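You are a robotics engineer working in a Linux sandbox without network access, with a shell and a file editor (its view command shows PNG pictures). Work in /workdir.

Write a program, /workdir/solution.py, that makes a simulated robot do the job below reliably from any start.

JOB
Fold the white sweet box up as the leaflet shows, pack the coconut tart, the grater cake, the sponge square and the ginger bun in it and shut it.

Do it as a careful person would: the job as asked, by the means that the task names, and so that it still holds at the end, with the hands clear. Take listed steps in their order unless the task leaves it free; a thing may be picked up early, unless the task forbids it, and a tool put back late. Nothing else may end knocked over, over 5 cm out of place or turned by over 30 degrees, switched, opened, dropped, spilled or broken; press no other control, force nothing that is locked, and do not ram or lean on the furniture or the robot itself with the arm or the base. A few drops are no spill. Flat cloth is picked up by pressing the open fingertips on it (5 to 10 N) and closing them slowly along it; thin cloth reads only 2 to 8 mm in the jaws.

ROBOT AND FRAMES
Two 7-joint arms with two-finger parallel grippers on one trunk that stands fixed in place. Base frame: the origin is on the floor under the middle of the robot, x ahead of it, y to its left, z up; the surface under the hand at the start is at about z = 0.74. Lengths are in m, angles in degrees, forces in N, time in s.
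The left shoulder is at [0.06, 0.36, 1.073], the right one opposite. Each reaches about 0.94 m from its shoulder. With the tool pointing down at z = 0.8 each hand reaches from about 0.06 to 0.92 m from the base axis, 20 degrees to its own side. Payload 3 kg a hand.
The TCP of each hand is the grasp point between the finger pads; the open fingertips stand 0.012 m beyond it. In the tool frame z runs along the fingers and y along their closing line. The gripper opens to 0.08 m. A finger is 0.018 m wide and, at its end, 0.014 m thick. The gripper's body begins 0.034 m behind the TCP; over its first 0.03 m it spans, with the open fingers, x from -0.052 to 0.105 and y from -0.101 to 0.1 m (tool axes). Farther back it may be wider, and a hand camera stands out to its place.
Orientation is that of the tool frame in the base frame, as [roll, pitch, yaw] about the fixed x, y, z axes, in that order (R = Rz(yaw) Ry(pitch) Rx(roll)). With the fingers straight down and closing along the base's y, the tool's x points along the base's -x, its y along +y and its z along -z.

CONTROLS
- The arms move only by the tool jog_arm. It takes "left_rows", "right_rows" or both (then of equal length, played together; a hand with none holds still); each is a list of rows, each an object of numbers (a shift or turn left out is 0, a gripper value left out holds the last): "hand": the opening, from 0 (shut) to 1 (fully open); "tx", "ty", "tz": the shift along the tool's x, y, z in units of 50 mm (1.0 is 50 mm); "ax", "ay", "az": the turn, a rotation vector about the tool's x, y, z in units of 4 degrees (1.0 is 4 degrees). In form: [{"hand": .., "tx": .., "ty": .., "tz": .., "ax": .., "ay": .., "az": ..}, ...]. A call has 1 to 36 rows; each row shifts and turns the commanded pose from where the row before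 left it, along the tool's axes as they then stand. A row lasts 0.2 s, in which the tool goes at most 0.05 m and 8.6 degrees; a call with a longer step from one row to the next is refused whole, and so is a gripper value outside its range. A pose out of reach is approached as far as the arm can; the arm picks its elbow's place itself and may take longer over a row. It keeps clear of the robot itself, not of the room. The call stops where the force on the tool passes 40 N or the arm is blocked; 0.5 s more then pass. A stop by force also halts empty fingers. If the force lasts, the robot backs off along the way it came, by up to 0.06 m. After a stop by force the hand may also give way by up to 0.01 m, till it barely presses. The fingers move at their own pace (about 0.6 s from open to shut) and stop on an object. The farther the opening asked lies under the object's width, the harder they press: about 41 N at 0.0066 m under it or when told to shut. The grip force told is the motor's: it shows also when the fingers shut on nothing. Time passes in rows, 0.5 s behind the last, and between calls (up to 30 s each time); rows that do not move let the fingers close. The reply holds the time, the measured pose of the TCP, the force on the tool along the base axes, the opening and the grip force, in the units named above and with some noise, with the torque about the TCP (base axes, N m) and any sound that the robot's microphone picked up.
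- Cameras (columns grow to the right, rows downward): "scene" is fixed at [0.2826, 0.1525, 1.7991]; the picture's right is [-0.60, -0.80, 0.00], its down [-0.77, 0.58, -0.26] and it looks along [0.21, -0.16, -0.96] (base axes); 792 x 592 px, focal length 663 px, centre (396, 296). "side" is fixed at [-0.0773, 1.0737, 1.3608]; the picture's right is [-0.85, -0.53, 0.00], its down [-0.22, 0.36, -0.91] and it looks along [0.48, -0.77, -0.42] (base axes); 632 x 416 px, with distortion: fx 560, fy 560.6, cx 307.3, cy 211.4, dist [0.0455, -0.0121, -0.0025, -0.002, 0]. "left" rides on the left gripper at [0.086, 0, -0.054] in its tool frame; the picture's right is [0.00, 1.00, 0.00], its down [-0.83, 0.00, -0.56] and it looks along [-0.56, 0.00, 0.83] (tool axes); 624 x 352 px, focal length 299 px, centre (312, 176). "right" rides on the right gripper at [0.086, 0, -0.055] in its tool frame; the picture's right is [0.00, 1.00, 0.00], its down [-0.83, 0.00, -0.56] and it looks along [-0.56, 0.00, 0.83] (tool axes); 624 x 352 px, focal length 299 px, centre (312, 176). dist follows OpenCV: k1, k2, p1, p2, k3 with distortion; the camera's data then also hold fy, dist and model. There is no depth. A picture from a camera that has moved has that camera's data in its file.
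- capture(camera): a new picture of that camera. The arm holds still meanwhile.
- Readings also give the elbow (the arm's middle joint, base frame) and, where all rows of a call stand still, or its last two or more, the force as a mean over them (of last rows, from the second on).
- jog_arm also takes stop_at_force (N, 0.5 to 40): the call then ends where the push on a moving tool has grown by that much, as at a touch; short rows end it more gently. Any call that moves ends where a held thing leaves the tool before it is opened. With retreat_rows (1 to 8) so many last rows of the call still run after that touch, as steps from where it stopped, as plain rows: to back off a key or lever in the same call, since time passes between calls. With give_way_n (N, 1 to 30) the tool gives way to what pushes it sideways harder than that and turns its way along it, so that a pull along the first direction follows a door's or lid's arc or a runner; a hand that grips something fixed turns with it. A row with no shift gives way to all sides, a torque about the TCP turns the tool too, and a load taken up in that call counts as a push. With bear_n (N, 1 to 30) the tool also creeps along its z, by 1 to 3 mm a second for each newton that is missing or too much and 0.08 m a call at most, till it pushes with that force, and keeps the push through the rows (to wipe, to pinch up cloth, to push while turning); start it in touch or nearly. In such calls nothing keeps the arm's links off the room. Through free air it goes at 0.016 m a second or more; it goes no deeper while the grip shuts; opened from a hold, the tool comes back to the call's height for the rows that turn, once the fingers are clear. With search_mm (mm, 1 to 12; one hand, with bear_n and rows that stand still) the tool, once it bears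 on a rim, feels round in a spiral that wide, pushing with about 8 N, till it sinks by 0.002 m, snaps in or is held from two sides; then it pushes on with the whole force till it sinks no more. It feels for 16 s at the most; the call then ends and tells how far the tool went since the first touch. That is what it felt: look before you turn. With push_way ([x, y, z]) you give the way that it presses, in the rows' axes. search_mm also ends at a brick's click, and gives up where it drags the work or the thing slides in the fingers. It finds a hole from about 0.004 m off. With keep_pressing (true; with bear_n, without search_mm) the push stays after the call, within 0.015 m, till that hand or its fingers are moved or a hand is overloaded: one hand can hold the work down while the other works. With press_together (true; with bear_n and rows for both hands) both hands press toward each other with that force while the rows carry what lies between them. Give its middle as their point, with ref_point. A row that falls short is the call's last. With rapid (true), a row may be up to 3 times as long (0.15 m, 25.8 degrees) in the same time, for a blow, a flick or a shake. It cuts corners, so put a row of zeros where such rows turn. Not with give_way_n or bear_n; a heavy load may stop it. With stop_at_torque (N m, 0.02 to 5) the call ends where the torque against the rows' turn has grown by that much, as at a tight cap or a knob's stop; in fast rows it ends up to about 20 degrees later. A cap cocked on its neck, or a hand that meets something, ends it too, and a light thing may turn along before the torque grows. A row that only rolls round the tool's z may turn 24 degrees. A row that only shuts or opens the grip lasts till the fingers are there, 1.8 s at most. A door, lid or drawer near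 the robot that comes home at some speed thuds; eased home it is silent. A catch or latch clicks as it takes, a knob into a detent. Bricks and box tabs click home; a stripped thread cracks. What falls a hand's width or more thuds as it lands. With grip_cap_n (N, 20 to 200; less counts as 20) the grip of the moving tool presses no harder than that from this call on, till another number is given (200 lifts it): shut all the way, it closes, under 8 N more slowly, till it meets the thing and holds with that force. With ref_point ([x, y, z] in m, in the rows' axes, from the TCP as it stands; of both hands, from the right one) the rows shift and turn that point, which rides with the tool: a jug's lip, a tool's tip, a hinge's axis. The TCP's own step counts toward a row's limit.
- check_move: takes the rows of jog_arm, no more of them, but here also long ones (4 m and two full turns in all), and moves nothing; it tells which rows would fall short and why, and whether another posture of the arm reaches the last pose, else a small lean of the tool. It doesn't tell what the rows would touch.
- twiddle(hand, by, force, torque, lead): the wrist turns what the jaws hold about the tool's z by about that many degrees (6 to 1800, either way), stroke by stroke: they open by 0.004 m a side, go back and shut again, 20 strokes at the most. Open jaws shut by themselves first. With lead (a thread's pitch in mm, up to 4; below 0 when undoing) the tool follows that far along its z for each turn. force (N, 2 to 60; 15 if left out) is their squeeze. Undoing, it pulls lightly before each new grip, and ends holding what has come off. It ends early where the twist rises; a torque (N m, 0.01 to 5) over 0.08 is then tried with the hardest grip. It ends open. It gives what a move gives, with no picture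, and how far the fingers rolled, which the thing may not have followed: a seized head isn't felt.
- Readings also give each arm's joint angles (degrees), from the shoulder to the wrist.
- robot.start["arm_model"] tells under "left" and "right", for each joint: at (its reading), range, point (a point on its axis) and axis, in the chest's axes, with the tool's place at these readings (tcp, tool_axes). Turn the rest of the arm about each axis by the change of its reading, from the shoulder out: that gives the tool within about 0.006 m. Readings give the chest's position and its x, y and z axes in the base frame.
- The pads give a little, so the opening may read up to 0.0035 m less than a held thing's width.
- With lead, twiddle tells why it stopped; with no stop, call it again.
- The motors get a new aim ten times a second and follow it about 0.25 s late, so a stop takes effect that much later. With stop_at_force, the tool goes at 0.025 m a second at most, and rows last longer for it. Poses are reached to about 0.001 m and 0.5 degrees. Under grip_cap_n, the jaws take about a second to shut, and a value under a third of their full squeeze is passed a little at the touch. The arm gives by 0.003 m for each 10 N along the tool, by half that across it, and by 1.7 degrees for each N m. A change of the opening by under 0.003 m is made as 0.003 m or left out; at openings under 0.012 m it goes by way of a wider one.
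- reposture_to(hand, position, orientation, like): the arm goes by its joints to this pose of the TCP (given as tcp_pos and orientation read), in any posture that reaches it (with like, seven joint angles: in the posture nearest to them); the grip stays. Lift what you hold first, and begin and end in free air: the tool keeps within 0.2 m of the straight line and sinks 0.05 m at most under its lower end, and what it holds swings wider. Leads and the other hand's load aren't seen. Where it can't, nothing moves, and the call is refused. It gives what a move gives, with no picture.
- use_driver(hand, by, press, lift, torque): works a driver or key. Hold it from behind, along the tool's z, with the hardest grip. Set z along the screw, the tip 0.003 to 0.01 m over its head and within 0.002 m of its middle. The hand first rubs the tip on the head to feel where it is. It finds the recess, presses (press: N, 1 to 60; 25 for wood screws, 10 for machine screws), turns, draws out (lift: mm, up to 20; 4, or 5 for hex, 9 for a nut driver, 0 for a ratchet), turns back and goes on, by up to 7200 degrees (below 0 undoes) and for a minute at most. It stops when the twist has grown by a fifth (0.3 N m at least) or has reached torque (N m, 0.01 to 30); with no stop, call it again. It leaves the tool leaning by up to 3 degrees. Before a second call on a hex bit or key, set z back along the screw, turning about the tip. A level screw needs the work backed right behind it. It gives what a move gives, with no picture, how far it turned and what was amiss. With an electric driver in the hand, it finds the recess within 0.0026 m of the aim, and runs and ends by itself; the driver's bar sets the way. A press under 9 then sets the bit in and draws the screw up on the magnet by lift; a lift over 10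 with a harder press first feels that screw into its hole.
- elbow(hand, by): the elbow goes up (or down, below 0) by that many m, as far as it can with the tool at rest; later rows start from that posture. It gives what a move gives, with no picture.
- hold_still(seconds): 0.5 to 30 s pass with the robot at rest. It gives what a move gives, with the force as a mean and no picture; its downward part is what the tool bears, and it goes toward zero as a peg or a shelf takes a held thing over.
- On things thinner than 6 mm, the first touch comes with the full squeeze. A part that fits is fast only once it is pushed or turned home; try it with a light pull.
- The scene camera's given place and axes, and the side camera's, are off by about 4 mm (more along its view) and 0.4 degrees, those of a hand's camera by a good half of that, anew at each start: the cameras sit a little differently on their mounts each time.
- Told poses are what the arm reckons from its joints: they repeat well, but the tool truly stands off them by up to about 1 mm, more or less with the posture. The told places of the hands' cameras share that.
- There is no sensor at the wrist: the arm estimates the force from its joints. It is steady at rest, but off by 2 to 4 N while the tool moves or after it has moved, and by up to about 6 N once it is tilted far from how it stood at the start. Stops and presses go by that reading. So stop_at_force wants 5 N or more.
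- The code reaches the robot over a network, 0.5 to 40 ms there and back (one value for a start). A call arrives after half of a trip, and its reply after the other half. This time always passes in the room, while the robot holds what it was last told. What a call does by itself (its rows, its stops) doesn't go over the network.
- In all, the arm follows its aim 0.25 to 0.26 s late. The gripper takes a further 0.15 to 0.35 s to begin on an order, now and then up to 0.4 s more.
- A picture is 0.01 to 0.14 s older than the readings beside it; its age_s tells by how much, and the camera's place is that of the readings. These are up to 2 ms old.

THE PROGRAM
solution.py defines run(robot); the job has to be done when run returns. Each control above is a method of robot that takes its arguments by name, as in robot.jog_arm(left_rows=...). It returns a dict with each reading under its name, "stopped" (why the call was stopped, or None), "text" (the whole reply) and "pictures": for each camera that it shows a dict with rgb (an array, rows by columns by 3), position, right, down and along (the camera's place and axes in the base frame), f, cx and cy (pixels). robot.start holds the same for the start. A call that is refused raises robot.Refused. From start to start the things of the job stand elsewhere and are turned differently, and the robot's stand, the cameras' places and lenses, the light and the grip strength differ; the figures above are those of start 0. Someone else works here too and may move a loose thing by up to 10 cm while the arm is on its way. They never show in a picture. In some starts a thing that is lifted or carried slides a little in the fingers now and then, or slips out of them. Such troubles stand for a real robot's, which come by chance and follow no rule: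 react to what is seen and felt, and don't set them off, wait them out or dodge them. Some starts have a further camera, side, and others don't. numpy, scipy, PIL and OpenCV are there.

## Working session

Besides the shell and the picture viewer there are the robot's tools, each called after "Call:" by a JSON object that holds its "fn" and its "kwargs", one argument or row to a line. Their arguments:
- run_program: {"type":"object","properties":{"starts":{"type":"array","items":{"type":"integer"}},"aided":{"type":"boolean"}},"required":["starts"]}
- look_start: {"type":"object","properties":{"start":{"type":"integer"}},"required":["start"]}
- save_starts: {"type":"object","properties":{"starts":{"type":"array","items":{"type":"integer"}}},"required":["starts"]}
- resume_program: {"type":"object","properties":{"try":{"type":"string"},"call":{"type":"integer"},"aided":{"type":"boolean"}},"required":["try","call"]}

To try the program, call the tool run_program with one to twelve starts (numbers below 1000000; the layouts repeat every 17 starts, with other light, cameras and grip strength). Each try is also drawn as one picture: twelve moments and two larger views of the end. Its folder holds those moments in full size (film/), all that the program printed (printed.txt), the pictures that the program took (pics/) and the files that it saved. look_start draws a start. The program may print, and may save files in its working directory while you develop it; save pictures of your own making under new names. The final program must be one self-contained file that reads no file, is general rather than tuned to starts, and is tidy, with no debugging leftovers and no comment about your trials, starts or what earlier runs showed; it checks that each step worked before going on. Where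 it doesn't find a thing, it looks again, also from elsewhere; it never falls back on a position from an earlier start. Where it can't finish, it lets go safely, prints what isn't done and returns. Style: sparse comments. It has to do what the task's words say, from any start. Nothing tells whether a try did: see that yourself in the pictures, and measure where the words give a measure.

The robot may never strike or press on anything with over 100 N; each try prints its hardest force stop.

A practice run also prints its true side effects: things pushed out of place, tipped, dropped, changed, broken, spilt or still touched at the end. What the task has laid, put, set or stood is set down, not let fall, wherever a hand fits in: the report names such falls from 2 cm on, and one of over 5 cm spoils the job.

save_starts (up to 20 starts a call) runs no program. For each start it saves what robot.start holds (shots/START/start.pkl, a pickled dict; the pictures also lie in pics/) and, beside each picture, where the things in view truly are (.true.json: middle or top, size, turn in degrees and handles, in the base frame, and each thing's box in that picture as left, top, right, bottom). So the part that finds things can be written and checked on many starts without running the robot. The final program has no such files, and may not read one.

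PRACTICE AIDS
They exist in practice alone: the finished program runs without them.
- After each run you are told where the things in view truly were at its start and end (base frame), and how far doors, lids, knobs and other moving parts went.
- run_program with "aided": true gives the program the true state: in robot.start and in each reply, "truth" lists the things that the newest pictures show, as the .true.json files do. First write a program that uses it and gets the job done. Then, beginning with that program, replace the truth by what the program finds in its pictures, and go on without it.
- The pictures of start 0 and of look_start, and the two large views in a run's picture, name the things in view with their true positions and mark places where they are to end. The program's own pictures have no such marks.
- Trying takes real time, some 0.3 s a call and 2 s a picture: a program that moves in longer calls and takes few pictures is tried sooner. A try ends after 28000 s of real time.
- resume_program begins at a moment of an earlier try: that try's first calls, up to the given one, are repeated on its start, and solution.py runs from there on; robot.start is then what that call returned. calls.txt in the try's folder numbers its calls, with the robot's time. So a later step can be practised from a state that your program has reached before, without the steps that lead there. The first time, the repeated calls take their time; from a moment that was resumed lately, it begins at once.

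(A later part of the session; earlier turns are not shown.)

```bash
cd /workdir; wc -l src/*.py; cat mk.sh res.sh x.sh lg.sh sum.sh; cat src/a_core.py
```

```text
   456 src/a_core.py
    83 src/b_box.py
   395 src/c_sight.py
    38 src/cal.py
    46 src/cal2.py
    51 src/chain.py
  1014 src/d_steps.py
    79 src/dbg.py
     4 src/e_run.py
     6 src/ed.py
    21 src/es.py
    49 src/off.py
    15 src/plan_pic.py
    37 src/sim.py
    10 src/sv.py
    15 src/t_all.py
     9 src/t_survey.py
    12 src/t_x.py
    14 src/vl.py
    16 src/vs.py
  2370 total
#!/bin/sh
cd /workdir/src; if [ "$1" = final ]; then cat a_core.py b_box.py c_sight.py d_steps.py e_run.py; else cat a_core.py b_box.py c_sight.py d_steps.py dbg.py $1.py; fi > ../solution.py
#!/bin/sh
# res.sh rundir n [tries]: build a test program that goes on from state<n>.pkl
cd /workdir; ./mk.sh t_all
python - "$@" <<'PY'
import sys,base64
d,n=sys.argv[1:3]; t=sys.argv[3] if len(sys.argv)>3 else 1
open('/workdir/solution.py','a').write(f"\nTRIES={t}\nRESUME=({n},{base64.b64encode(open(f'{d}/state{n}.pkl','rb').read())!r})\n")
PY
#!/bin/sh
# x.sh pkl n: build the experiment t_x on a saved state
cd /workdir/src; cat a_core.py b_box.py c_sight.py d_steps.py dbg.py t_x.py > ../solution.py; cd ..
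python - "$@" <<'PY'
import sys,base64
d,n=sys.argv[1:3]
open('/workdir/solution.py','a').write(f"\nRESUME=({n},{base64.b64encode(open(d,'rb').read())!r})\n")
PY
#!/bin/sh
cd /workdir; d=$(ls -d runs/* | tail -1); echo $d; sed -E "${2:+s/($2)\??=[0-9-]+ //g}" $d/log.txt | cut -c1-${1:-220}; grep -A12 Traceback $d/printed.txt | tail -12; date +%T
#!/bin/sh
# sum.sh NNN: short account of a run's starts
cd /workdir; for d in runs/$1_*; do echo "## $d: $(grep -c . $d/log.txt) lines; $(tail -1 $d/log.txt | cut -c1-60)"; grep -E "TROUBLE|FAILED|REFUSED|CHEAT|nudge |carry |STOP [^N]" $d/log.txt | grep -v "left the tool" | cut -c1-${2:-170}; grep -A30 Traceback $d/printed.txt | tail -4; done; date +%T
"""Fold the sweet box, pack the four sweets and shut it.

Lengths are in mm, angles in degrees. Poses are (point, axes) pairs in the work frame: its origin is
on the table under the middle of the box's base, u runs across the blank, v toward the lid.
"""
from contextlib import suppress

import cv2
import numpy as np
from scipy.linalg import block_diag, cholesky
from scipy.spatial.transform import Rotation

HANDS = ('left', 'right')
CAMERAS = ('scene', *HANDS)
OTHER = {'left': 'right', 'right': 'left'}


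class Trouble(Exception):
    """A step did not go as planned."""


def V(*a):
    return np.array(a, float)


def sind(a):
    return np.sin(np.radians(a))


def cosd(a):
    return np.cos(np.radians(a))


def spin(axis, a):
    """The turn about a unit axis, by one angle or by each of many."""
    K, a = np.cross(np.eye(3), axis), np.asarray(a, float)[..., None, None]
    return np.eye(3) + sind(a) * K + (1 - cosd(a)) * (K @ K)


def Rx(a):
    return spin((1, 0, 0), a)


def Ry(a):
    return spin((0, 1, 0), a)


def Rz(a):
    return spin((0, 0, 1), a)


def span(a, b, step):
    """Even steps from a to b, without a."""
    return np.linspace(a, b, int(np.ceil(abs(b - a) / step)) + 1)[1:]


def tool(yaw, lean=0.0, roll=0.0):
    """Fingers down, closing along yaw + 90; the hand leans toward yaw, then rolls about the fingers."""
    return Rz(yaw) @ Ry(lean) @ np.diag([-1.0, 1.0, -1.0]) @ Rz(roll)


def at(point, offset, R):
    """The pose that puts the tool's point `offset` on `point`."""
    return V(*point) - R @ V(*offset), R


def moved(pose, du=0.0, dv=0.0, dz=0.0):
    return pose[0] + V(du, dv, dz), pose[1]


def about(pose, point, R):
    return V(*point) + R @ (pose[0] - V(*point)), R @ pose[1]


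def between(a, b, n):
    turn = Rotation.from_matrix(a[1].T @ b[1]).as_rotvec()
    return [(a[0] + (b[0] - a[0]) * t, a[1] @ Rotation.from_rotvec(turn * t).as_matrix())
            for t in np.arange(1, n + 1) / n]


def pieces(a, b, step, turn):
    angle = np.degrees(Rotation.from_matrix(a[1].T @ b[1]).magnitude())
    return max(1, int(np.ceil(max(np.linalg.norm(b[0] - a[0]) / step, angle / turn) - 1e-6)))


# ---------------------------------------------------------------- arm model (the left arm mirrors the right)

LINKS = [(0, 0, 0), (0, 0, -90), (0, 316, 90), (82.5, 0, 90), (-82.5, 384, -90), (0, 0, 90), (88, 0, 90)]
SIGN = V(1, 1, 1, -1, 1, -1, 1)
ZERO = V(0, 0, 0, 0, 0, 180, 45)
LOW = V(-164, -99, -164, 6, -164, -33, -209)
HIGH = V(164, 99, 164, 174, 164, 179, 119)
SHOULDER = V(60, -360, 1073)
MIRROR = {'left': V(1, -1, 1), 'right': V(1, 1, 1)}
FLANGE = np.block([[Rz(135), V(0, 0, 207)[:, None]], [V(0, 0, 0, 1)]])
PARK = V(-35, -5, 0, 125, 0, 55, -35)
CAPSULES = [(1, (0, 0, -70), (0, 0, 70), 62), (1, (0, 0, 0), (0, -190, 0), 60), (2, (0, 0, -120), (0, 0, -70), 58),
            (2, (0, 0, -70), (82, 55, 0), 56), (3, (0, 0, -58), (0, 0, 58), 56), (3, (0, 0, 55), (-82, 75, 0), 56),
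            (4, (0, 0, -300), (0, 0, -220), 57), (4, (0, 15, -215), (0, 55, -150), 50),
            (4, (0, 70, -150), (0, 90, -20), 34), (4, (0, 45, 0), (0, 82, 0), 50), (5, (0, 0, -10), (0, 0, 15), 50),
            (5, (20, 0, 10), (88, 0, 5), 48), (5, (88, -25, 0), (88, 45, 0), 47), (6, (0, 0, 50), (0, 0, 75), 46),
            (6, (30, 30, 82), (58, 58, 82), 27), (7, (0, -75, -95), (0, 75, -95), 32),
            (7, (0, -78, -58), (0, 78, -58), 26), (7, (88, 0, -55), (30, 0, -88), 20),
            (7, (-38, 0, -58), (-38, 0, -75), 22), (7, (0, -40, -3), (0, 40, -3), 15)]
BALLS = np.array([(link, *(V(*a) + (V(*b) - a) * t), 1, r) for link, a, b, r in CAPSULES
                  for t in np.linspace(0, 1, int(np.linalg.norm(V(*b) - a) / (0.8 * r)) + 2)])
BALL_LINK, BALL_R = BALLS[:, 0].astype(int), BALLS[:, 5]


def frames(q):
    t = np.radians(q * SIGN + ZERO)
    T = np.eye(4)
    T[:3, 3] = SHOULDER
    out = []
    for i, (a, d, twist) in enumerate(LINKS):
        c, s, ca, sa = np.cos(t[..., i]), np.sin(t[..., i]), cosd(twist), sind(twist)
        o = 0 * c
        A = np.stack([c, -s, o, o + a, s * ca, c * ca, o - sa, o - d * sa,
                      s * sa, c * sa, o + ca, o + d * ca, o, o, o, o + 1], -1)
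        T = T @ A.reshape(*c.shape, 4, 4)
        out.append(T)
    return np.stack(out + [T @ FLANGE], -3)


def mirrored(hand, pose):
    m = MIRROR[hand]
    return pose[0] * m, pose[1] * np.outer(m, m)


def tool_pose(hand, q):
    T = frames(q)[7]
    return mirrored(hand, (T[:3, 3], T[:3, :3]))


def screws(hand, q):
    """For each joint, the turn w and shift v for one degree: a point p of the hand goes by w x p + v."""
    F, m = frames(q)[:7], MIRROR[hand]
    w = np.radians(F[:, :3, 2] * SIGN[:, None] * m * m.prod())
    return np.hstack([w, np.cross(F[:, :3, 3] * m, w)])


def follow(hand, q, pose, rounds):
    """Least joint change from each posture in q to the pose, and how far each ends from it."""
    p, R = mirrored(hand, pose)
    for _ in range(rounds):
        F = frames(q)
        axes, tcp = F[:, :7, :3, 2] * SIGN[:, None], F[:, 7:, :3, 3]
        miss = np.hstack([(p - tcp[:, 0]) / 200,
                          Rotation.from_matrix(R @ F[:, 7, :3, :3].transpose(0, 2, 1)).as_rotvec()])
        J = np.concatenate([np.cross(axes, tcp - F[:, :7, :3, 3]) / 200, axes], 2)
        dq = (J @ np.linalg.solve(J.transpose(0, 2, 1) @ J + 1e-4 * np.eye(6), miss[..., None]))[..., 0]
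        dq *= np.minimum(1, 0.4 / (np.abs(dq).max(1, keepdims=True) + 1e-9))
        q = np.clip(q + np.degrees(dq), LOW, HIGH)
    return q, 200 * np.linalg.norm(miss, axis=1)


def balls(hand, q):
    F = frames(np.asarray(q, float))[..., BALL_LINK, :3, :]
    return np.einsum('...ij,...j->...i', F, BALLS[:, 1:5]) * MIRROR[hand]


def arm_gap(A, B):
    """Least distance between two arms, each given by its balls."""
    d = (A * A).sum(-1)[..., :, None] + (B * B).sum(-1)[..., None, :] - 2 * A @ np.swapaxes(B, -1, -2)
    return (np.sqrt(np.maximum(d, 0)) - BALL_R[:, None] - BALL_R).min((-1, -2))


def block_gap(P, blocks):
    """Distance from each point to the nearest of some blocks (centre, axes, half sizes)."""
    gap = np.full(P.shape[:-1], 1e3)
    for centre, axes, half in blocks:
        d = np.abs((P - centre) @ axes) - half
        gap = np.minimum(gap, np.linalg.norm(np.maximum(d, 0), axis=-1) + np.minimum(d.max(-1), 0))
    return gap


def solid_gap(P, blocks):
    """Least distance from an arm to some blocks and to the robot's columns."""
    foot = np.stack([P[..., 0] - SHOULDER[0], np.abs(P[..., 1]) + SHOULDER[1],
                     np.maximum(P[..., 2] - SHOULDER[2], 0)], -1)
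    column = np.where(BALL_LINK >= 4, np.linalg.norm(foot, axis=-1) - 145, 1e3)
    return (np.minimum(column, block_gap(P, blocks)) - BALL_R).min(-1)


class Plan:
    """One way for a hand to go through a list of poses; room is the least margin on the way."""

    def __init__(self, hand, key, poses, path, body, room, cost):
        self.hand, self.key, self.poses, self.path, self.body = hand, key, poses, path, body
        self.room, self.cost = room, cost


class Arms:
    """Moves the two arms in the work frame."""

    def __init__(self, robot):
        self.robot, self.last = robot, robot.start
        self.table, self.spot = 740.0, V(0, 0, 0)
        self.things, self.clicks = {}, 0
        self.barred = {h: [] for h in HANDS}
        self.fix = {camera: np.zeros(13) for camera in CAMERAS}
        self.aim = {h: self.measured(h) for h in HANDS}

    @property
    def origin(self):
        return V(*self.spot[:2], self.table)

    @property
    def axes(self):
        return Rz(self.spot[2])

    def blocks(self, but=()):
        """What stands on the table."""
        return [block for name, block in self.things.items() if name not in but]

    def measured(self, hand):
        axes = Rotation.from_euler('xyz', self.last[hand + '_orientation'], degrees=True).as_matrix()
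        return 1000 * V(*self.last[hand + '_tcp_pos']), axes

    def joints(self, hand):
        return V(*self.last[hand + '_joint angles'])

    def width(self, hand):
        return 1000 * self.last[hand + '_width']

    def force(self, hand):
        return self.axes.T @ V(*self.last[hand + '_ft_force'])

    def world(self, pose):
        return self.origin + self.axes @ pose[0], self.axes @ pose[1]

    def local(self, pose):
        return self.axes.T @ (pose[0] - self.origin), self.axes.T @ pose[1]

    def true(self, hand, pose, sign=1, q=None):
        """Where the tool truly is at a pose that the arm tells; with sign -1, the other way round."""
        w, v = np.split(sign * self.fix[hand][6:] @ screws(hand, self.joints(hand) if q is None else q), 2)
        return pose[0] + np.cross(w, pose[0]) + v, Rotation.from_rotvec(w).as_matrix() @ pose[1]

    def pose(self, hand):
        return self.local(self.true(hand, self.aim[hand]))

    def lag(self, hand):
        """How far the tool is pushed off its aim."""
        return self.axes.T @ (self.measured(hand)[0] - self.aim[hand][0])

    def call(self, name, **arguments):
        try:
            reply = getattr(self.robot, name)(**arguments)
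        except self.robot.Refused as refusal:
            raise Trouble(f'{name} was refused: {refusal}') from None
        self.last = {**self.last, **reply}
        self.clicks += sum(line.count('click') for line in reply['text'].splitlines() if line.startswith('heard'))
        return reply

    def wait(self, seconds):
        self.call('hold_still', seconds=seconds)

    def move(self, ways, step=40, turn=7, widths=None):
        """Take each hand through its list of poses; a stop for a lost hold is left to the next check of the grip."""
        ways = {h: [self.true(h, self.world(p), -1) for p in way] for h, way in ways.items()}
        for _ in range(5):
            path, fault = self.split(ways, step, turn), None
            while path and not fault:
                fault = self.jog(path[:36], widths or {})
                path = path if fault else path[36:]
            if not fault:
                return
            if 'left the tool' not in fault:
                break
            ways = {h: [poses[h] for poses in self.remainder(path)] for h in ways}
        raise Trouble(fault)

    def split(self, ways, step, turn):
        """Short straight pieces that the hands go through together."""
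        ways, path = {h: [self.aim[h], *way] for h, way in ways.items()}, []
        for i in range(1, max(map(len, ways.values()))):
            legs = [(way[min(i - 1, len(way) - 1)], way[min(i, len(way) - 1)]) for way in ways.values()]
            n = max(pieces(*leg, step, turn) for leg in legs)
            path += [dict(zip(ways, poses)) for poses in zip(*[between(*leg, n) for leg in legs])]
        return path

    def remainder(self, path):
        """What is left of a path from where the hands have stopped."""
        left = [sum(pieces(self.aim[h], pose, 0.1, 0.1) for h, pose in poses.items()) for poses in path[:36]]
        return path[min(int(np.argmin(left)) + 1, len(path) - 1):]

    def jog(self, path, widths):
        rows = {h + '_rows': [] for h in path[0]}
        for poses in path:
            for h, (p, R) in poses.items():
                p0, R0 = self.aim[h]
                row = np.r_[R0.T @ (p - p0) / 50, Rotation.from_matrix(R0.T @ R).as_rotvec(degrees=True) / 4]
                row = dict(zip(('tx', 'ty', 'tz', 'ax', 'ay', 'az'), map(float, row)))
                rows[h + '_rows'].append({**row, 'hand': float(widths[h]) / 80} if h in widths else row)
                self.aim[h] = p, R
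        try:
            reply = self.call('jog_arm', **rows)
            fault = reply['stopped'] or ('out of reach' in reply['text'] and 'a pose was out of reach')
        except Trouble as trouble:
            fault = str(trouble)
        if fault:
            self.aim.update({h: self.measured(h) for h in path[0]})
        return fault

    def go(self, hand, *poses, width=None, **pace):
        self.move({hand: poses}, widths=None if width is None else {hand: width}, **pace)

    def shift(self, hand, du=0.0, dv=0.0, dz=0.0, **pace):
        self.go(hand, moved(self.pose(hand), du, dv, dz), **pace)

    def grip(self, hand, width):
        self.go(hand, self.pose(hand), width=width)

    def plans(self, hand, variants, near=()):
        """All workable postures for each variant, a list of poses under some key; earlier ones are preferred."""
        found, blocks = [], self.blocks(but=('tray', 'lid', *near))
        for rank, (key, poses) in enumerate(variants.items()):
            way = [self.world(p) for p in poses]
            x, y, _ = way[0][0] * MIRROR[hand] - SHOULDER
            seeds = [(np.degrees(np.arctan2(y, x)) - 0.7 * swivel, 35, swivel, 100, 0, 50, roll)
                     for swivel in (-75, -50, -25, 0, 25, 50, 75) for roll in (-160, -45, 70)]
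            q, miss = follow(hand, np.vstack([seeds, self.joints(hand)]), way[0], 22)
            q = q[miss < 1]
            for posture in self.barred[hand]:
                q = q[np.abs(q - posture).max(1) > 15]
            q = q[np.unique(np.round(q / 8), axis=0, return_index=True)[1]]
            if not len(q):
                continue
            path, worst = [q], np.zeros(len(q))
            for a, b in zip(way, way[1:]):
                for pose in between(a, b, pieces(a, b, 70, 20)):
                    q, miss = follow(hand, q, pose, 4)
                    path.append(q)
                    worst = np.maximum(worst, miss)
            path = np.stack(path, 1)
            body = balls(hand, path)
            slack = np.minimum(np.minimum(path - LOW, HIGH - path).min(-1), path[..., 3] - 28)
            low = (body[..., 2] - BALL_R)[..., BALL_LINK < 7].min(-1) - self.table - 50
            room = np.minimum.reduce([4 * (slack - 2), low, 2 * solid_gap(body, blocks)]).min(1)
            change = np.abs(path[:, 0] - self.joints(hand)) @ V(1, 1, 1, 1, 1, 1, 0.4)
            cost = min(2, 12 / len(variants)) * rank + 0.03 * change + 0.04 * np.abs(path[:, 0, [2, 4]]).sum(1)
            found += [Plan(hand, key, poses, *f) for f, w in zip(zip(path, body, room, cost), worst) if w < 1]
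        return sorted((p for p in found if p.room > 0), key=lambda p: -self.merit(p.room, p.cost))

    @staticmethod
    def merit(room, cost):
        return min(room, 40) - cost

    def choose(self, variants, hands=HANDS, busy=False, near=()):
        """The best plan for a job of one hand; with busy, the other hand has to stay where it is."""
        found = []
        for hand in hands:
            there = balls(OTHER[hand], self.joints(OTHER[hand]) if busy else PARK)
            for plan in self.plans(hand, variants, near):
                plan.room = min(plan.room, arm_gap(plan.body, there).min() - 10)
                found += [plan] * int(plan.room > 0)
        if not found:
            raise Trouble('no posture reaches the work')
        return max(found, key=lambda p: self.merit(p.room, p.cost))

    def choose_pair(self, hand, own, *others, together=False):
        """The best plans for one hand that holds the work and for each job of the other hand meanwhile."""
        holds = self.plans(hand, own)
        jobs = [self.plans(OTHER[hand], variants) for variants in others if holds]
        best, top = None, -np.inf
        for hold in holds:
            if self.merit(hold.room, hold.cost) <= top:
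                break
            works = [self.partner(hold, plans, together) for plans in jobs]
            room = min([hold.room] + [room for room, _ in works])
            merit = self.merit(room, hold.cost + np.mean([work.cost for _, work in works])) if room > 0 else -np.inf
            if merit > top:
                best, top = (room, [hold] + [work for _, work in works]), merit
        if best is None:
            raise Trouble('no two postures reach the work together')
        for plan in best[1]:
            plan.room = best[0]
        return best[1]

    def partner(self, hold, plans, together):
        """Which of the plans goes best with the other hand's, and the room that they leave."""
        def moments(plan):
            return plan.body[np.linspace(0, len(plan.body) - 1, 5).round().astype(int)]

        best, top = (0, None), -np.inf
        for plan in plans:
            if self.merit(plan.room, plan.cost) <= top:
                break
            gap = arm_gap(moments(plan), moments(hold)) if together else arm_gap(plan.body, hold.body[-1])
            room = min(plan.room, gap.min() - 10)
            if room > 0 and self.merit(room, plan.cost) > top:
                best, top = (room, plan), self.merit(room, plan.cost)
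        return best

    def route(self, hand, goal):
        """Postures to pass on the way to goal, and the least clearance."""
        start, other = self.joints(hand), balls(OTHER[hand], self.joints(OTHER[hand]))
        t = np.linspace(0, 1, 13)[:, None]

        def offset(q, dy, dz):
            p, R = tool_pose(hand, q)
            return follow(hand, q[None], (p + V(0, -dy, dz) * MIRROR[hand], R), 8)[0][0]

        def clearance(way):
            P = balls(hand, np.vstack([a + (b - a) * t for a, b in zip(way, way[1:])]))
            gaps = arm_gap(P, other) - 10, solid_gap(P, self.blocks())
            return min(g.min() + max(0, 25 - min(g[0], g[-1])) for g in gaps)

        ways = [[], [offset((start + goal) / 2, 0, 100)], [offset(start, 0, 120), offset(goal, 0, 120)],
                [offset(start, 150, 30), offset(goal, 150, 30)], [PARK],
                [offset(start, 0, 150), PARK, offset(goal, 0, 150)], [offset(start, 150, 80), PARK, offset(goal, 150, 80)]]
        rated = [(way + [goal], clearance([start] + way + [goal])) for way in ways]
        return max(rated, key=lambda r: min(r[1], 20) - len(r[0]))

    def travel(self, hand, goal, pose=None):
        """Go through free air to a posture, and to the pose that goes with it."""
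        way, clearance = self.route(hand, goal)
        if clearance < 0:
            raise Trouble('no clear way for the arm')
        for q in way:
            start = self.joints(hand)
            n = int(np.abs((q - start) * V(1, 1, 1, 1, 1, 1, 0.3)).max() // 70) + 1
            for k in range(1, n + 1):
                like = start + (q - start) * k / n
                last = pose and q is goal and k == n
                p, R = self.true(hand, self.world(pose), -1, like) if last else tool_pose(hand, like)
                try:
                    reply = self.call('reposture_to', hand=hand, position=(p / 1000).tolist(), like=like.tolist(),
                                      orientation=Rotation.from_matrix(R).as_euler('xyz', degrees=True).tolist())
                finally:
                    self.aim[hand] = self.measured(hand)
                if reply['stopped']:
                    raise Trouble(reply['stopped'])
                self.aim[hand] = p, R

    def park(self, hand):
        if np.abs(self.joints(hand) - PARK).max() > 5:
            self.travel(hand, PARK)

    def park_both(self):
        for hand in sorted(HANDS, key=lambda hand: -self.route(hand, PARK)[1]):
            self.park(hand)

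    def start(self, plan, busy=False):
        """Bring the hand to the plan's first pose, with the other hand out of its way unless that is busy."""
        other = OTHER[plan.hand]
        if not busy and (arm_gap(plan.body, balls(other, self.joints(other))).min() < 60
                         or self.route(plan.hand, plan.path[0])[1] < 20):
            self.park(other)
        try:
            self.travel(plan.hand, plan.path[0], plan.poses[0])
        except Trouble:
            self.barred[plan.hand].append(plan.path[0])
            raise
        return plan.hand
```

```bash
cd /workdir; cat src/b_box.py
```

```text
# ---------------------------------------------------------------- the blank

def both(half):
    """An outline that is the same on either side of the v axis."""
    return half + [(-u, v) for u, v in half[::-1]]


WING = [(77, 142), (85, 144.5), (92, 149.5), (100, 157.5), (110, 172.5), (117.3, 187.5), (117.3, 276), (77, 291.5)]
TAB = [(28, -188), (29, -190.7), (59, -190.7), (60, -188)]
# name: (parent, a point of its crease, the way it runs from there, outline on the flat blank)
PANELS = {'base': (None, None, None, both([(81.5, -86.5), (81.5, 86.5)])),
          'front': ('base', (0, -86.5), -90, both([(82, -135.5), (82, -86.5)])),
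          'top': ('front', (0, -135.5), -90, both([(78, -141.5), (78, -135.5)])),
          'inner': ('top', (0, -141.5), -90, both(TAB + [(75, -188), (78, -141.5)])),
          'back': ('base', (0, 86.5), 90, both([(81, 86.5), (81, 135.5)])),
          'lid': ('back', (0, 135.5), 90, both([(77, 135.5), (77, 298)])),
          'flap': ('lid', (0, 298), 90, both([(72, 298), (60, 338)]))}
SIDES = {1: 'far', -1: 'near'}
ENDS = {1: 'back', -1: 'front'}
PANELS.update({
    f'{side} {part}': (parent, (s * point[0], point[1]), way, [(s * u, v) for u, v in outline])
    for s, side in SIDES.items() for part, parent, point, way, outline in (
        ('side', 'base', (81.5, 0), 90 - 90 * s, [(81.5, -83), (130, -83), (130, 84), (81.5, 84)]),
        ('back ear', side + ' side', (0, 84), 90, [(84, 84), (128, 84), (128, 120), (118, 140), (84, 140)]),
        ('front ear', side + ' side', (0, -83), -90, [(84, -142), (118, -142), (128, -122), (128, -83), (84, -83)]),
        ('wing', 'lid', (77, 0), 90 - 90 * s, WING))})
CREASES = list(PANELS)[1:]
LEAST = V(*[-25 if 'ear' in name.split() else 0 for name in CREASES])
LID = ('back', 'lid', 'flap', 'far wing', 'near wing')
SLABS = {name: np.array([(u, v, z) for z in (0, 3) for u, v in panel[3]], float) for name, panel in PANELS.items()}


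def folded(name, angles):
    """The transform that takes a panel from its place on the flat blank to its place at these crease angles."""
    parent, point, way, _ = PANELS[name]
    if parent is None:
        return np.eye(4)
    return folded(parent, angles) @ hinge(V(*point, 1.5), spin((sind(way), -cosd(way), 0), angles.get(name, 0)))


def hinge(point, R):
    T = np.zeros(R.shape[:-2] + (4, 4))
    T[..., :3, :3], T[..., :3, 3], T[..., 3, 3] = R, point - R @ point, 1
    return T


def riding(name, angles, pose):
    """Where a pose that is given on the flat blank ends up when it rides on a panel."""
    T = folded(name, angles)
    return T[:3, 3] + T[:3, :3] @ pose[0], T[:3, :3] @ pose[1]


def spot_on(name, angles, u, v, z):
    return riding(name, angles, (V(u, v, z), np.eye(3)))[0]


def corners(angles):
    """The corners of each panel in the work frame."""
    return {name: SLABS[name] @ T[:3, :3].T + T[:3, 3] for name in PANELS for T in [folded(name, angles)]}


def rim_points():
    """Points along the edges of both faces of each panel, with what tells the edge's outward side."""
    rows = []
    for k, (name, panel) in enumerate(PANELS.items()):
        outline = np.array(panel[3], float)
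        for a, b in zip(outline, np.roll(outline, -1, 0)):
            n = int(np.linalg.norm(b - a) / 7)
            for t in (np.arange(n) + 0.5) / max(n, 1):
                p = a + (b - a) * t
                rows += [(k, [(*p, z, 1), (*(p + (b - a) / n / 4), z, 1), (*p, 3 - z, 1), (*outline.mean(0), 1.5, 1)])
                         for z in (0, 3)]
    return np.array([k for k, _ in rows]), np.array([points for _, points in rows])


RIM_PANEL, RIM = rim_points()


def astride(u, v, way, roll):
    """On the flat blank: the jaws on the card's faces with their tips at (u, v), reaching in from `way`."""
    return at((u, v, 1.5), (0, 0, 12), tool(way, 90, roll))
```

```bash
cd /workdir; cat src/c_sight.py
```

```text
# ---------------------------------------------------------------- seeing

# log(red / green) and log(green / blue), less those of the table in the same picture
HUES = {'table': (0, 0), 'card': (-0.59, -0.08), 'wood': (-0.36, 0.24), 'brown': (-0.16, 0.33),
        'pink': (0.11, -0.37), 'yellow': (-0.34, 0.73), 'dull brown': (-0.21, 0.17)}
LENS = V(86, 0, -54)
SLOPE = 26.8
HALO = 0.95


def grid(*axes):
    return np.stack(np.meshgrid(*axes, indexing='ij'), -1).reshape(-1, len(axes)).astype(float)


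def prism(outline, low, high):
    return np.array([(*p, z) for p in outline for z in (low, high)], float)


def disc(r):
    return [(r * cosd(a), r * sind(a)) for a in range(0, 360, 15)]


def oblong(a, b):
    return grid((-a / 2, a / 2), (-b / 2, b / 2))


# name: (the part of it that has its colours, these, openings to try on it, its place in the box)
BROWN = ('brown', 'dull brown')
SWEETS = {'coconut tart': (prism(disc(20.5), 19, 19), BROWN, (54, 45.5, 42), (34, 36)),
          'grater cake': (prism(oblong(43, 43), 17, 20), ['pink'], (50, 44.2, 40.7), (-34, 36)),
          'sponge square': (prism(oblong(45.5, 45.5), 0, 19), ['yellow'], (51, 45.4, 42), (34, -32)),
          'ginger bun': (np.vstack([prism(disc(25.5), 0, 12), prism(disc(21), 20, 20)]), BROWN, (54, 46.5, 43), (-34, -32))}


class View:
    """A picture whose pixels are sorted by hue; fix holds the camera's shift and turn, and its arm's joint offsets."""

    def __init__(self, camera, picture, fix, screws):
        self.camera, self.fix, self.screws = camera, fix, screws
        self.eye = 1000 * V(*picture['position'])
        self.axes = np.array([picture[k] for k in ('right', 'down', 'along')], float).T
        self.f, self.centre = picture['f'], V(picture['cx'], picture['cy']) - 0.5
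        rgb = cv2.GaussianBlur(np.float32(picture['rgb']), (0, 0), 0.8) + 3
        hue = np.log(rgb[..., :2] / rgb[..., 1:])
        red = (hue[..., 0] > 0.48) & (np.abs(hue[..., 1] - 0.12) < 0.15)
        cast = np.median(hue[red], 0) if red.mean() > 0.02 else V(0.63, 0.12)
        self.kind = np.argmin([((hue - np.float32(cast + h)) ** 2).sum(-1) for h in HUES.values()], 0)
        self.tint = np.float32(rgb[..., 0] - rgb[..., 1] * np.exp(cast[0] + HUES['card'][0]))
        self.clear, self.over = rgb[..., 0] > 30, None

    def project(self, P, fix=None):
        """Pixels and depths of points."""
        fix = self.fix if fix is None else fix
        twist = fix[..., 6:] @ self.screws
        d = (P - np.cross(twist[..., :3], P) - twist[..., 3:] - self.eye) @ self.axes - fix[..., :3]
        d = d - np.cross(np.radians(fix[..., 3:6]), d)
        depth = np.maximum(d[..., 2], 10)
        return np.clip(self.centre + self.f * d[..., :2] / depth[..., None], -9e3, 9e3), depth

    def cover(self, solids):
        """The pixels that some convex solids cover."""
        mask = np.zeros(self.kind.shape, np.uint8)
        for P in solids:
            pixels, depth = self.project(P)
            if depth.min() <= 10:
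                pixels, depth = self.project((P + (P[:, None] - P) * np.linspace(0, 1, 12)[:, None, None, None]).reshape(-1, 3))
            if depth.max() > 10:
                cv2.fillConvexPoly(mask, cv2.convexHull(np.int32(16 * pixels[depth > 10])), 1, shift=4)
        return mask > 0

    def hide(self, centres, radii):
        """Blank out what some balls cover."""
        rows, columns = self.kind.shape
        pixels = grid(np.arange(1.5, rows, 4), np.arange(1.5, columns, 4))[:, ::-1]
        rays = np.c_[pixels - self.centre, np.full(len(pixels), self.f)] @ self.axes.T
        rays /= np.linalg.norm(rays, axis=1, keepdims=True)
        d = centres - self.eye
        hit = (rays @ d.T > np.sqrt(np.maximum((d * d).sum(1) - radii ** 2, 0))).any(1)
        self.clear &= cv2.resize(np.uint8(hit).reshape(len(np.arange(1.5, rows, 4)), -1), (columns, rows)) == 0

    def votes(self, *kinds):
        """1 where one of these kinds shows, -1 where another does, 0 where nothing can be seen."""
        return np.float32(np.where(np.isin(self.kind, [list(HUES).index(k) for k in kinds]), 1, -1) * self.clear)

    def areas(self, scale):
        """Each pixel's area: above 0 for card over the table, below 0 for bare table away from the card's cut edges."""
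        card, table = self.votes('card') > 0, cv2.erode(np.uint8(self.votes('table') > 0), np.ones((5, 5)))
        bare = table * (cv2.distanceTransform(np.uint8(~card), cv2.DIST_L2, 3) > 3 * scale)
        return (np.float32(self.over & card) - bare) / scale ** 2

    @staticmethod
    def read(image, pixels, smooth=False):
        flat = np.float32(pixels).reshape(-1, pixels.shape[-2], 2)
        values = cv2.remap(np.float32(image), flat, None, cv2.INTER_LINEAR if smooth else cv2.INTER_NEAREST)
        return values.reshape(pixels.shape[:-1])

    def outline(self, points, solids):
        """The rim points on the silhouette: their pixels, outward normals, pixels to the mm and noise in mm.

        Where the card's brown cut face shows, the edge is seen in the middle of that."""
        pixels, depth = self.project(points)
        p, ahead, mate, middle = pixels.transpose(1, 0, 2)
        scale = self.f / depth[:, 0]
        run = np.linalg.norm(ahead - p, axis=1)
        normal = (ahead - p)[:, ::-1] * (1, -1) / (run[:, None] + 1e-9)
        normal *= np.sign(((p - middle) * normal).sum(1))[:, None]
        probe = p[:, None] + normal[:, None] * V(-3, 2, 3.5, 5)[:, None]
        thick = ((p - mate) * normal).sum(1)
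        keep = ((thick >= 0) & (run > 0.5 * scale) & (depth[:, 0] > 40)
                & self.read(self.clear, probe).all(1) & ~self.read(self.cover(solids), probe[:, 1:]).any(1))
        out = np.cross(points[:, 1] - points[:, 0], points[:, 2] - points[:, 0])
        cut = thick * (((points[:, 0] - points[:, 3]) * out).sum(1) * ((self.eye - points[:, 0]) * out).sum(1) > 0)
        p = p - normal * np.minimum(cut / 2, 1.6)[:, None]
        noise = np.hypot(0.7, np.maximum(0.5, 0.35 * cut) / scale)
        return np.flatnonzero(keep), p[keep], normal[keep], scale[keep], noise[keep]

    def belied(self, p, normal, scale):
        """Where the table shows inside a supposed edge, or card on the table outside it."""
        probe = p[:, None] + normal[:, None] * (np.outer(scale, (-4, 3)) + (-1, 2))[..., None]
        return ((self.read(self.kind, probe) == [list(HUES).index(k) for k in ('table', 'card')])
                * self.read(self.over, probe)).any(1)

    def edges(self, p, normal, reach):
        """How far along each normal the card gives way to a coloured ground; nan where it doesn't."""
        steps = np.arange(-26, 26.1, 0.5)
        line = p[:, None] + normal[:, None] * steps[:, None]
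        tint = self.read(self.tint, line, True)
        rise, inner, at_ = tint[:, 6:] - tint[:, :-6], tint[:, :-6], steps[3:-3]
        clear = self.read(self.clear, line)
        good = (np.abs(at_) <= reach[:, None] + 1) & (inner < rise) & (clear[:, 6:] * clear[:, :-6] > 0)
        k = np.argmax(rise * good * (1 - 0.3 * np.abs(at_) / reach[:, None]), 1).clip(4, len(at_) - 5)
        near = k[:, None] + np.arange(-4, 5)
        top = np.take_along_axis(rise, near, 1)
        weight = np.maximum(top - 0.7 * top.max(1, keepdims=True), 0) + 1e-9
        found = (top[:, 4] > 12) & good[np.arange(len(k)), k]
        return np.where(found, (at_[near] * weight).sum(1) / weight.sum(1) - HALO, np.nan)


def ballot(views, *kinds):
    return [view.votes(*kinds) for view in views]


class Eyes(Arms):
    """Keeps track of the box, of its crease angles and of what stands round it."""

    def __init__(self, robot):
        super().__init__(robot)
        self.angles = dict.fromkeys(CREASES, 0.0)
        self.doubt = dict.fromkeys(CREASES, 0.3)
        self.top, self.sweets, self.laden, self.holder = None, {}, None, None
        self.trust = block_diag(*map(self.first_trust, CAMERAS))

    def first_trust(self, camera):
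        """The inverse covariance of a camera's fix: an arm's joints may be off, but its tool is not, much."""
        mount = (4 if camera == 'scene' else 2.5) * V(1, 1, 1.5, 0.1, 0.1, 0.1)
        trust = np.diag(np.r_[mount, np.full(7, 0.25)] ** -2)
        if camera in HANDS:
            w, v = np.split(screws(camera, self.joints(camera)), 2, 1)
            shift = (np.cross(w, self.aim[camera][0]) + v) / 0.8
            trust[6:, 6:] += shift @ shift.T
        return trust

    def view(self, camera):
        view = View(camera, self.call('capture', camera=camera)['pictures'][camera], self.fix[camera],
                    screws(camera, self.joints(camera)) if camera in HANDS else np.zeros((7, 6)))
        for hand in HANDS:
            if hand != camera:
                view.hide(balls(hand, self.joints(hand))[:-8], BALL_R[:-8] + 8)
            p, R = self.true(hand, self.measured(hand))
            finger = np.vstack([grid((-11, 11), (-2, 16), [14]), grid((-15, 15), (-2, 32), [-30])])
            parts = [(finger + (0, self.width(hand) / 2, 0)) * (1, s, 1) for s in (1, -1)]
            parts += [prism(disc(34), -2, 24)] * (hand == self.laden)
            view.clear &= ~view.cover([p + P @ R.T for P in parts])
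        return view

    def views(self, *cameras):
        return self.blind([self.view(camera) for camera in cameras])

    def blind(self, views):
        """Mark the table in the pictures and blank out the leaflet: it and the floor look like the card."""
        x, low, high = self.top
        for view in views:
            view.over = view.cover([grid((x + 8, 1100), (low + 10, high - 10), [self.table])])
            if 'leaflet' in self.things:
                centre, axes, half = self.things['leaflet']
                view.clear &= ~view.cover([centre + (grid(*[(-1, 1)] * 3) * (half + (0, 12, 6))) @ axes.T])
        return views

    def solids(self, angles):
        return [self.origin + P @ self.axes.T for P in corners(angles).values()]

    def search(self, views, votes, inside, outside, *ranges):
        """Where, within ranges of x, y and yaw, a pattern of points fits the pictures best, and how well."""
        points = np.vstack([inside, outside])
        weight = np.r_[np.full(len(inside), 0.5 / len(inside)), np.full(len(outside), -0.5 / len(outside))]
        axes = [np.arange(low, high + 1, step) for (low, high), step in zip(ranges, (15, 15, 7))]
        for steps in ((4, 4, 2), (1, 1, 0.5), None):
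            places = grid(axes[0], axes[1], [self.table])[:, None]
            scores = np.array([sum(view.read(vote, view.project(places + points @ Rz(yaw).T)[0]) @ weight
                                   for view, vote in zip(views, votes)) for yaw in axes[2]])
            i, j = np.unravel_index(np.argmax(scores), scores.shape)
            best = V(*places[j, 0, :2], axes[2][i])
            axes = steps and [b + step * np.arange(-3, 4) for b, step in zip(best, steps)]
        return best, scores[i, j]

    def search_box(self, views, *ranges):
        parts = corners(self.angles).values()
        inside = np.vstack([P.mean(0) + (P[:len(P) // 2] - P.mean(0)) * k for P in parts for k in (0.35, 0.75)])
        plan = np.zeros((400, 400), np.uint8)
        for P in parts:
            cv2.fillConvexPoly(plan, cv2.convexHull(np.int32(P[:, :2] / 2 + 200)), 1)
        ring = cv2.findContours(cv2.dilate(plan, np.ones((13, 13))), cv2.RETR_EXTERNAL, cv2.CHAIN_APPROX_NONE)[0][0]
        ring = 2.0 * (ring[::10, 0] - 200)
        self.spot = self.search(views, ballot(views, 'card'), inside, np.c_[ring, np.zeros(len(ring))], *ranges)[0]

    def scan(self, views, name):
        """Set a crease to the angle at which the box covers most card and least table."""
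        middle = self.origin + self.axes @ corners(self.angles)[name].mean(0)
        votes = [view.areas(view.f / np.linalg.norm(middle - view.eye)) for view in views]
        usual = self.angles[name]
        self.angles[name] = max([usual, *range(0, 113, 7)], key=lambda a: -8 * abs(a - usual) + sum(
            vote[view.cover(solids)].sum() for solids in [self.solids({**self.angles, name: a})]
            for view, vote in zip(views, votes)))

    def rim(self, states):
        """The rim points in the base frame for each row of x, y, yaw and crease angles."""
        angles = dict(zip(CREASES, states[:, 3:].T))
        T = hinge(np.zeros(3), Rz(states[:, 2]))
        T[:, :2, 3], T[:, 2, 3] = states[:, :2], self.table
        return np.stack([T @ folded(name, angles) for name in PANELS], 1)[..., :3, :]

    def fit(self, views, loose=(), slack=20.0):
        """Fit the box's silhouette to the edges in the pictures; gives the share of it that was found."""
        n = 3 + len(CREASES)
        state = prior = np.r_[self.spot, list(self.angles.values()), np.ravel(list(self.fix.values()))]
        sigma = np.r_[slack, slack, 0.4 * slack, [15 if c in loose else self.doubt[c] for c in CREASES]]
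        root = block_diag(np.diag(1 / sigma), cholesky(self.trust))
        for reach in (10, 7, 5, 3, 2, 2):
            states = state + np.vstack([0 * state, 0.01 * np.eye(len(state))])
            self.adjust(state[n:])
            T = self.rim(states[:, :n])
            points = np.einsum('nij,nkj->nki', T[0, RIM_PANEL], RIM)
            solids = [P @ M[:, :3].T + M[:, 3] for P, M in zip(SLABS.values(), T[0])]
            A, b, hits, faults = [root], [root @ (prior - state)], 0, 0
            for view in views:
                index, p, normal, scale, noise = view.outline(points, solids)
                if not len(index):
                    continue
                miss = view.edges(p, normal, np.clip(reach * scale, 2, 22)) / scale
                hit = np.abs(miss) < 2.5 * noise
                hits, faults = hits + hit.sum(), faults + (view.belied(p, normal, scale) & ~hit).sum()
                k = n + 13 * CAMERAS.index(view.camera)
                moves = view.project(np.einsum('snij,nj->sni', T[:, RIM_PANEL[index]], RIM[index, 0]),
                                     states[:, None, k:k + 13])[0]
                J = ((moves[1:] - moves[0]) * normal).sum(-1).T / 0.01 / scale[:, None]
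                weight = np.nan_to_num(1 / (2 * noise) / np.hypot(1, miss / np.maximum(0.4 * reach, noise)))
                A.append(J * weight[:, None])
                b.append(np.nan_to_num(miss) * weight)
            A = np.vstack(A)
            spread = np.linalg.inv(A.T @ A)
            state = state + spread @ A.T @ np.concatenate(b)
        self.spot, self.angles = state[:3], dict(zip(CREASES, np.maximum(state[3:n], LEAST)))
        self.spread = dict(zip(('x', 'y', 'yaw', *CREASES), np.sqrt(np.diag(spread))))
        self.lesson = state[n:], np.linalg.inv(spread[n:, n:])
        self.adjust(prior[n:])
        return hits / (hits + faults + 5)

    def adjust(self, fixes):
        for camera, fix in zip(CAMERAS, fixes.reshape(3, -1)):
            self.fix[camera][:] = fix

    def learn(self, weight):
        """Take over, with some weight, what the last fit tells of the cameras and the arms."""
        (fixes, trust), old = self.lesson, np.ravel(list(self.fix.values()))
        self.trust += weight * (trust - self.trust)
        self.adjust(old + np.linalg.solve(self.trust, weight * trust @ (fixes - old)))

    def look(self, *cameras, loose=(), views=None):
        """Measure the box, and anew the loose creases; gives how far it is from where it was thought to be."""
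        views = views or self.views(*cameras)
        spot, angles = self.spot.copy(), dict(self.angles)
        for attempt in range(3):
            slack = 1.2 if self.holder and not attempt else 20
            if attempt:
                self.spot, self.angles = spot.copy(), dict(angles)
            if attempt == 2:
                self.search_box(views, *[(x - d, x + d) for x, d in zip(spot, (135, 135, 49))])
            for name in loose if attempt else ():
                self.scan(views, name)
            share = self.fit(views, loose, slack)
            if not attempt and share > 0.7 and loose:
                for name in loose:
                    self.scan(views, name)
                share = self.fit(views, loose, slack)
            if share > 0.7:
                self.doubt = {c: min(8 if c in loose else d, 1 + self.spread[c]) for c, d in self.doubt.items()}
                self.learn(0.3 * (share > 0.85))
                self.note_box()
                return np.linalg.norm((self.spot - spot) * (1, 1, 2))
        self.spot, self.angles = spot, angles
        raise Trouble('the box does not look as it should')

    def expect(self, name, angle, doubt=3.0):
        self.angles[name], self.doubt[name] = angle, doubt
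        self.note_box()

    def note_box(self):
        parts = corners(self.angles)
        for name, names in (('lid', LID), ('tray', set(PANELS) - set(LID))):
            P = np.vstack([parts[k] for k in names])
            low, high = P.min(0), P.max(0) + (0, 0, 15)
            self.things[name] = self.origin + self.axes @ (low + high) / 2, self.axes, (high - low) / 2

    def find_leaflet(self, views):
        up = V(sind(SLOPE), 0, cosd(SLOPE))
        inside = grid([0], np.linspace(-195, 195, 14), [0])[:, None] + np.outer((12, 35, 90, 150), up)
        ends = grid([0], (-226, 226), [0])[:, None] + np.outer(np.linspace(0, 150, 10), up)
        outside = np.vstack([grid([-12], np.linspace(-200, 200, 30), [0]), ends.reshape(-1, 3)])
        (x, y, yaw), score = self.search(views, ballot(views, 'card'), inside.reshape(-1, 3), outside,
                                         (self.top[0] + 250, 1050), (-250, 600), (-35, 35))
        if score > 0.4:
            axes = Rz(yaw) @ Ry(SLOPE)
            self.things['leaflet'] = V(x, y, self.table) + axes @ (20, 0, 150), axes, V(20, 210, 150)
        return score > 0.4

    def find_board(self, views):
        inside = np.vstack([grid((-38, 38), np.linspace(-150, 150, 14), [12]), grid((-20, 0, 20), (-154, 154), [12])])
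        outside = np.vstack([grid((-60, 60), np.linspace(-150, 150, 14), [3]), grid((-30, 0, 30), (-175, 175), [3])])
        (x, y, yaw), score = self.search(views, ballot(views, 'wood'), inside, outside,
                                         (self.top[0] + 40, 900), (-500, 250), (0, 180))
        if score > 0.4:
            self.things['board'] = V(x, y, self.table + 6), Rz(yaw), V(47.5, 162.5, 6)
        return score > 0.4

    def find_top(self, views):
        """Note the table's near edge and its two ends."""
        def floor(P):
            return np.any([view.read(view.votes('wood'), view.project(P)[0]) > 0 for view in views], 0)

        def votes(x, y):
            P = grid(x, y, [self.table]).reshape(len(x), len(y), 3)
            seen = np.any([view.read(view.votes('table'), view.project(P)[0]) > 0 for view in views], 0)
            return np.where(floor(P), -1, seen)

        x, y = np.arange(150, 650, 4), np.arange(0, 1100, 10)
        edge = x[np.argmin(np.cumsum(votes(x, y[:50] - 100).sum(1)))] + 2.0
        ends = [s * y[np.argmax(np.cumsum(votes(edge + np.arange(30, 300, 15), s * y).sum(0)))] for s in (-1, 1)]
        self.top = edge, *ends

    def in_box(self, point):
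        u, v, _ = np.abs(self.axes.T @ (V(*point[:2], self.table) - self.origin))
        return u < 66 and v < 66

    def ground(self, x, y):
        """The height of what a sweet stands on there."""
        on_board = 'board' in self.things and block_gap(V(x, y, self.table + 6), [self.things['board']]) < 0
        return self.table + (3 if self.in_box((x, y)) else 12 if on_board else 0)

    def find_sweet(self, views, name, around=None):
        """Look for a sweet all over the table, or round a point; notes where it stands and how it is turned."""
        ranges = [(c - 30, c + 30) for c in around[:2]] if around is not None else [(self.top[0], 950), (-600, 600)]
        shape, colours = SWEETS[name][:2]
        inside, outside = prism(disc(13)[::3] + disc(6)[::6], 26, 26)[::2], prism(disc(40)[::2], 26, 26)[::2]
        votes = ballot(views, *colours)

        def masks(spot, size=1.0):
            solid = V(*spot[:2], self.ground(*spot[:2])) + shape * (size, size, 1) @ Rz(spot[2]).T
            return [view.cover([solid]) for view in views]

        def tally(spot, size):
            covered = np.concatenate([vote[mask] for vote, mask in zip(votes, masks(spot, size))])
            return V((covered > 0).sum(), (covered < 0).sum())

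        def lead(spot):
            return tally(spot, 1.0) @ (1, -1)

        for _ in range(3):
            spot, score = self.search(views, votes, inside, outside, *ranges, (0, 0))
            if score < 0.55:
                break
            for step in (4, 2, 1, 0.5):
                spot = max((V(*spot[:2], spot[2] + a) for a in np.arange(-4, 5) * 2.5 * step), key=lead)
                for _ in range(4):
                    spot = max((spot + step * V(*d, 0) for d in ((0, 0), (1, 0), (-1, 0), (0, 1), (0, -1))), key=lead)
            own, wide = tally(spot, 1.0), tally(spot, 1.3)
            fill, spill = own[0] / (own.sum() + 1), (wide - own)[0] / ((wide - own).sum() + 1)
            log('  find', name, spot, round(score, 2), round(fill, 2), round(spill, 2))  #D
            if colours is not BROWN or fill > 0.78 and spill < 0.35:
                point, turn = V(*spot[:2], self.ground(*spot[:2])), spot[2] * (colours is not BROWN)
                self.sweets[name], self.things[name] = (point, turn), (point + (0, 0, 10), Rz(turn), V(23, 23, 10))
                return True
            votes = [np.where(mask, -1, vote) for vote, mask in zip(votes, masks(spot, 1.5))]
        return False
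```

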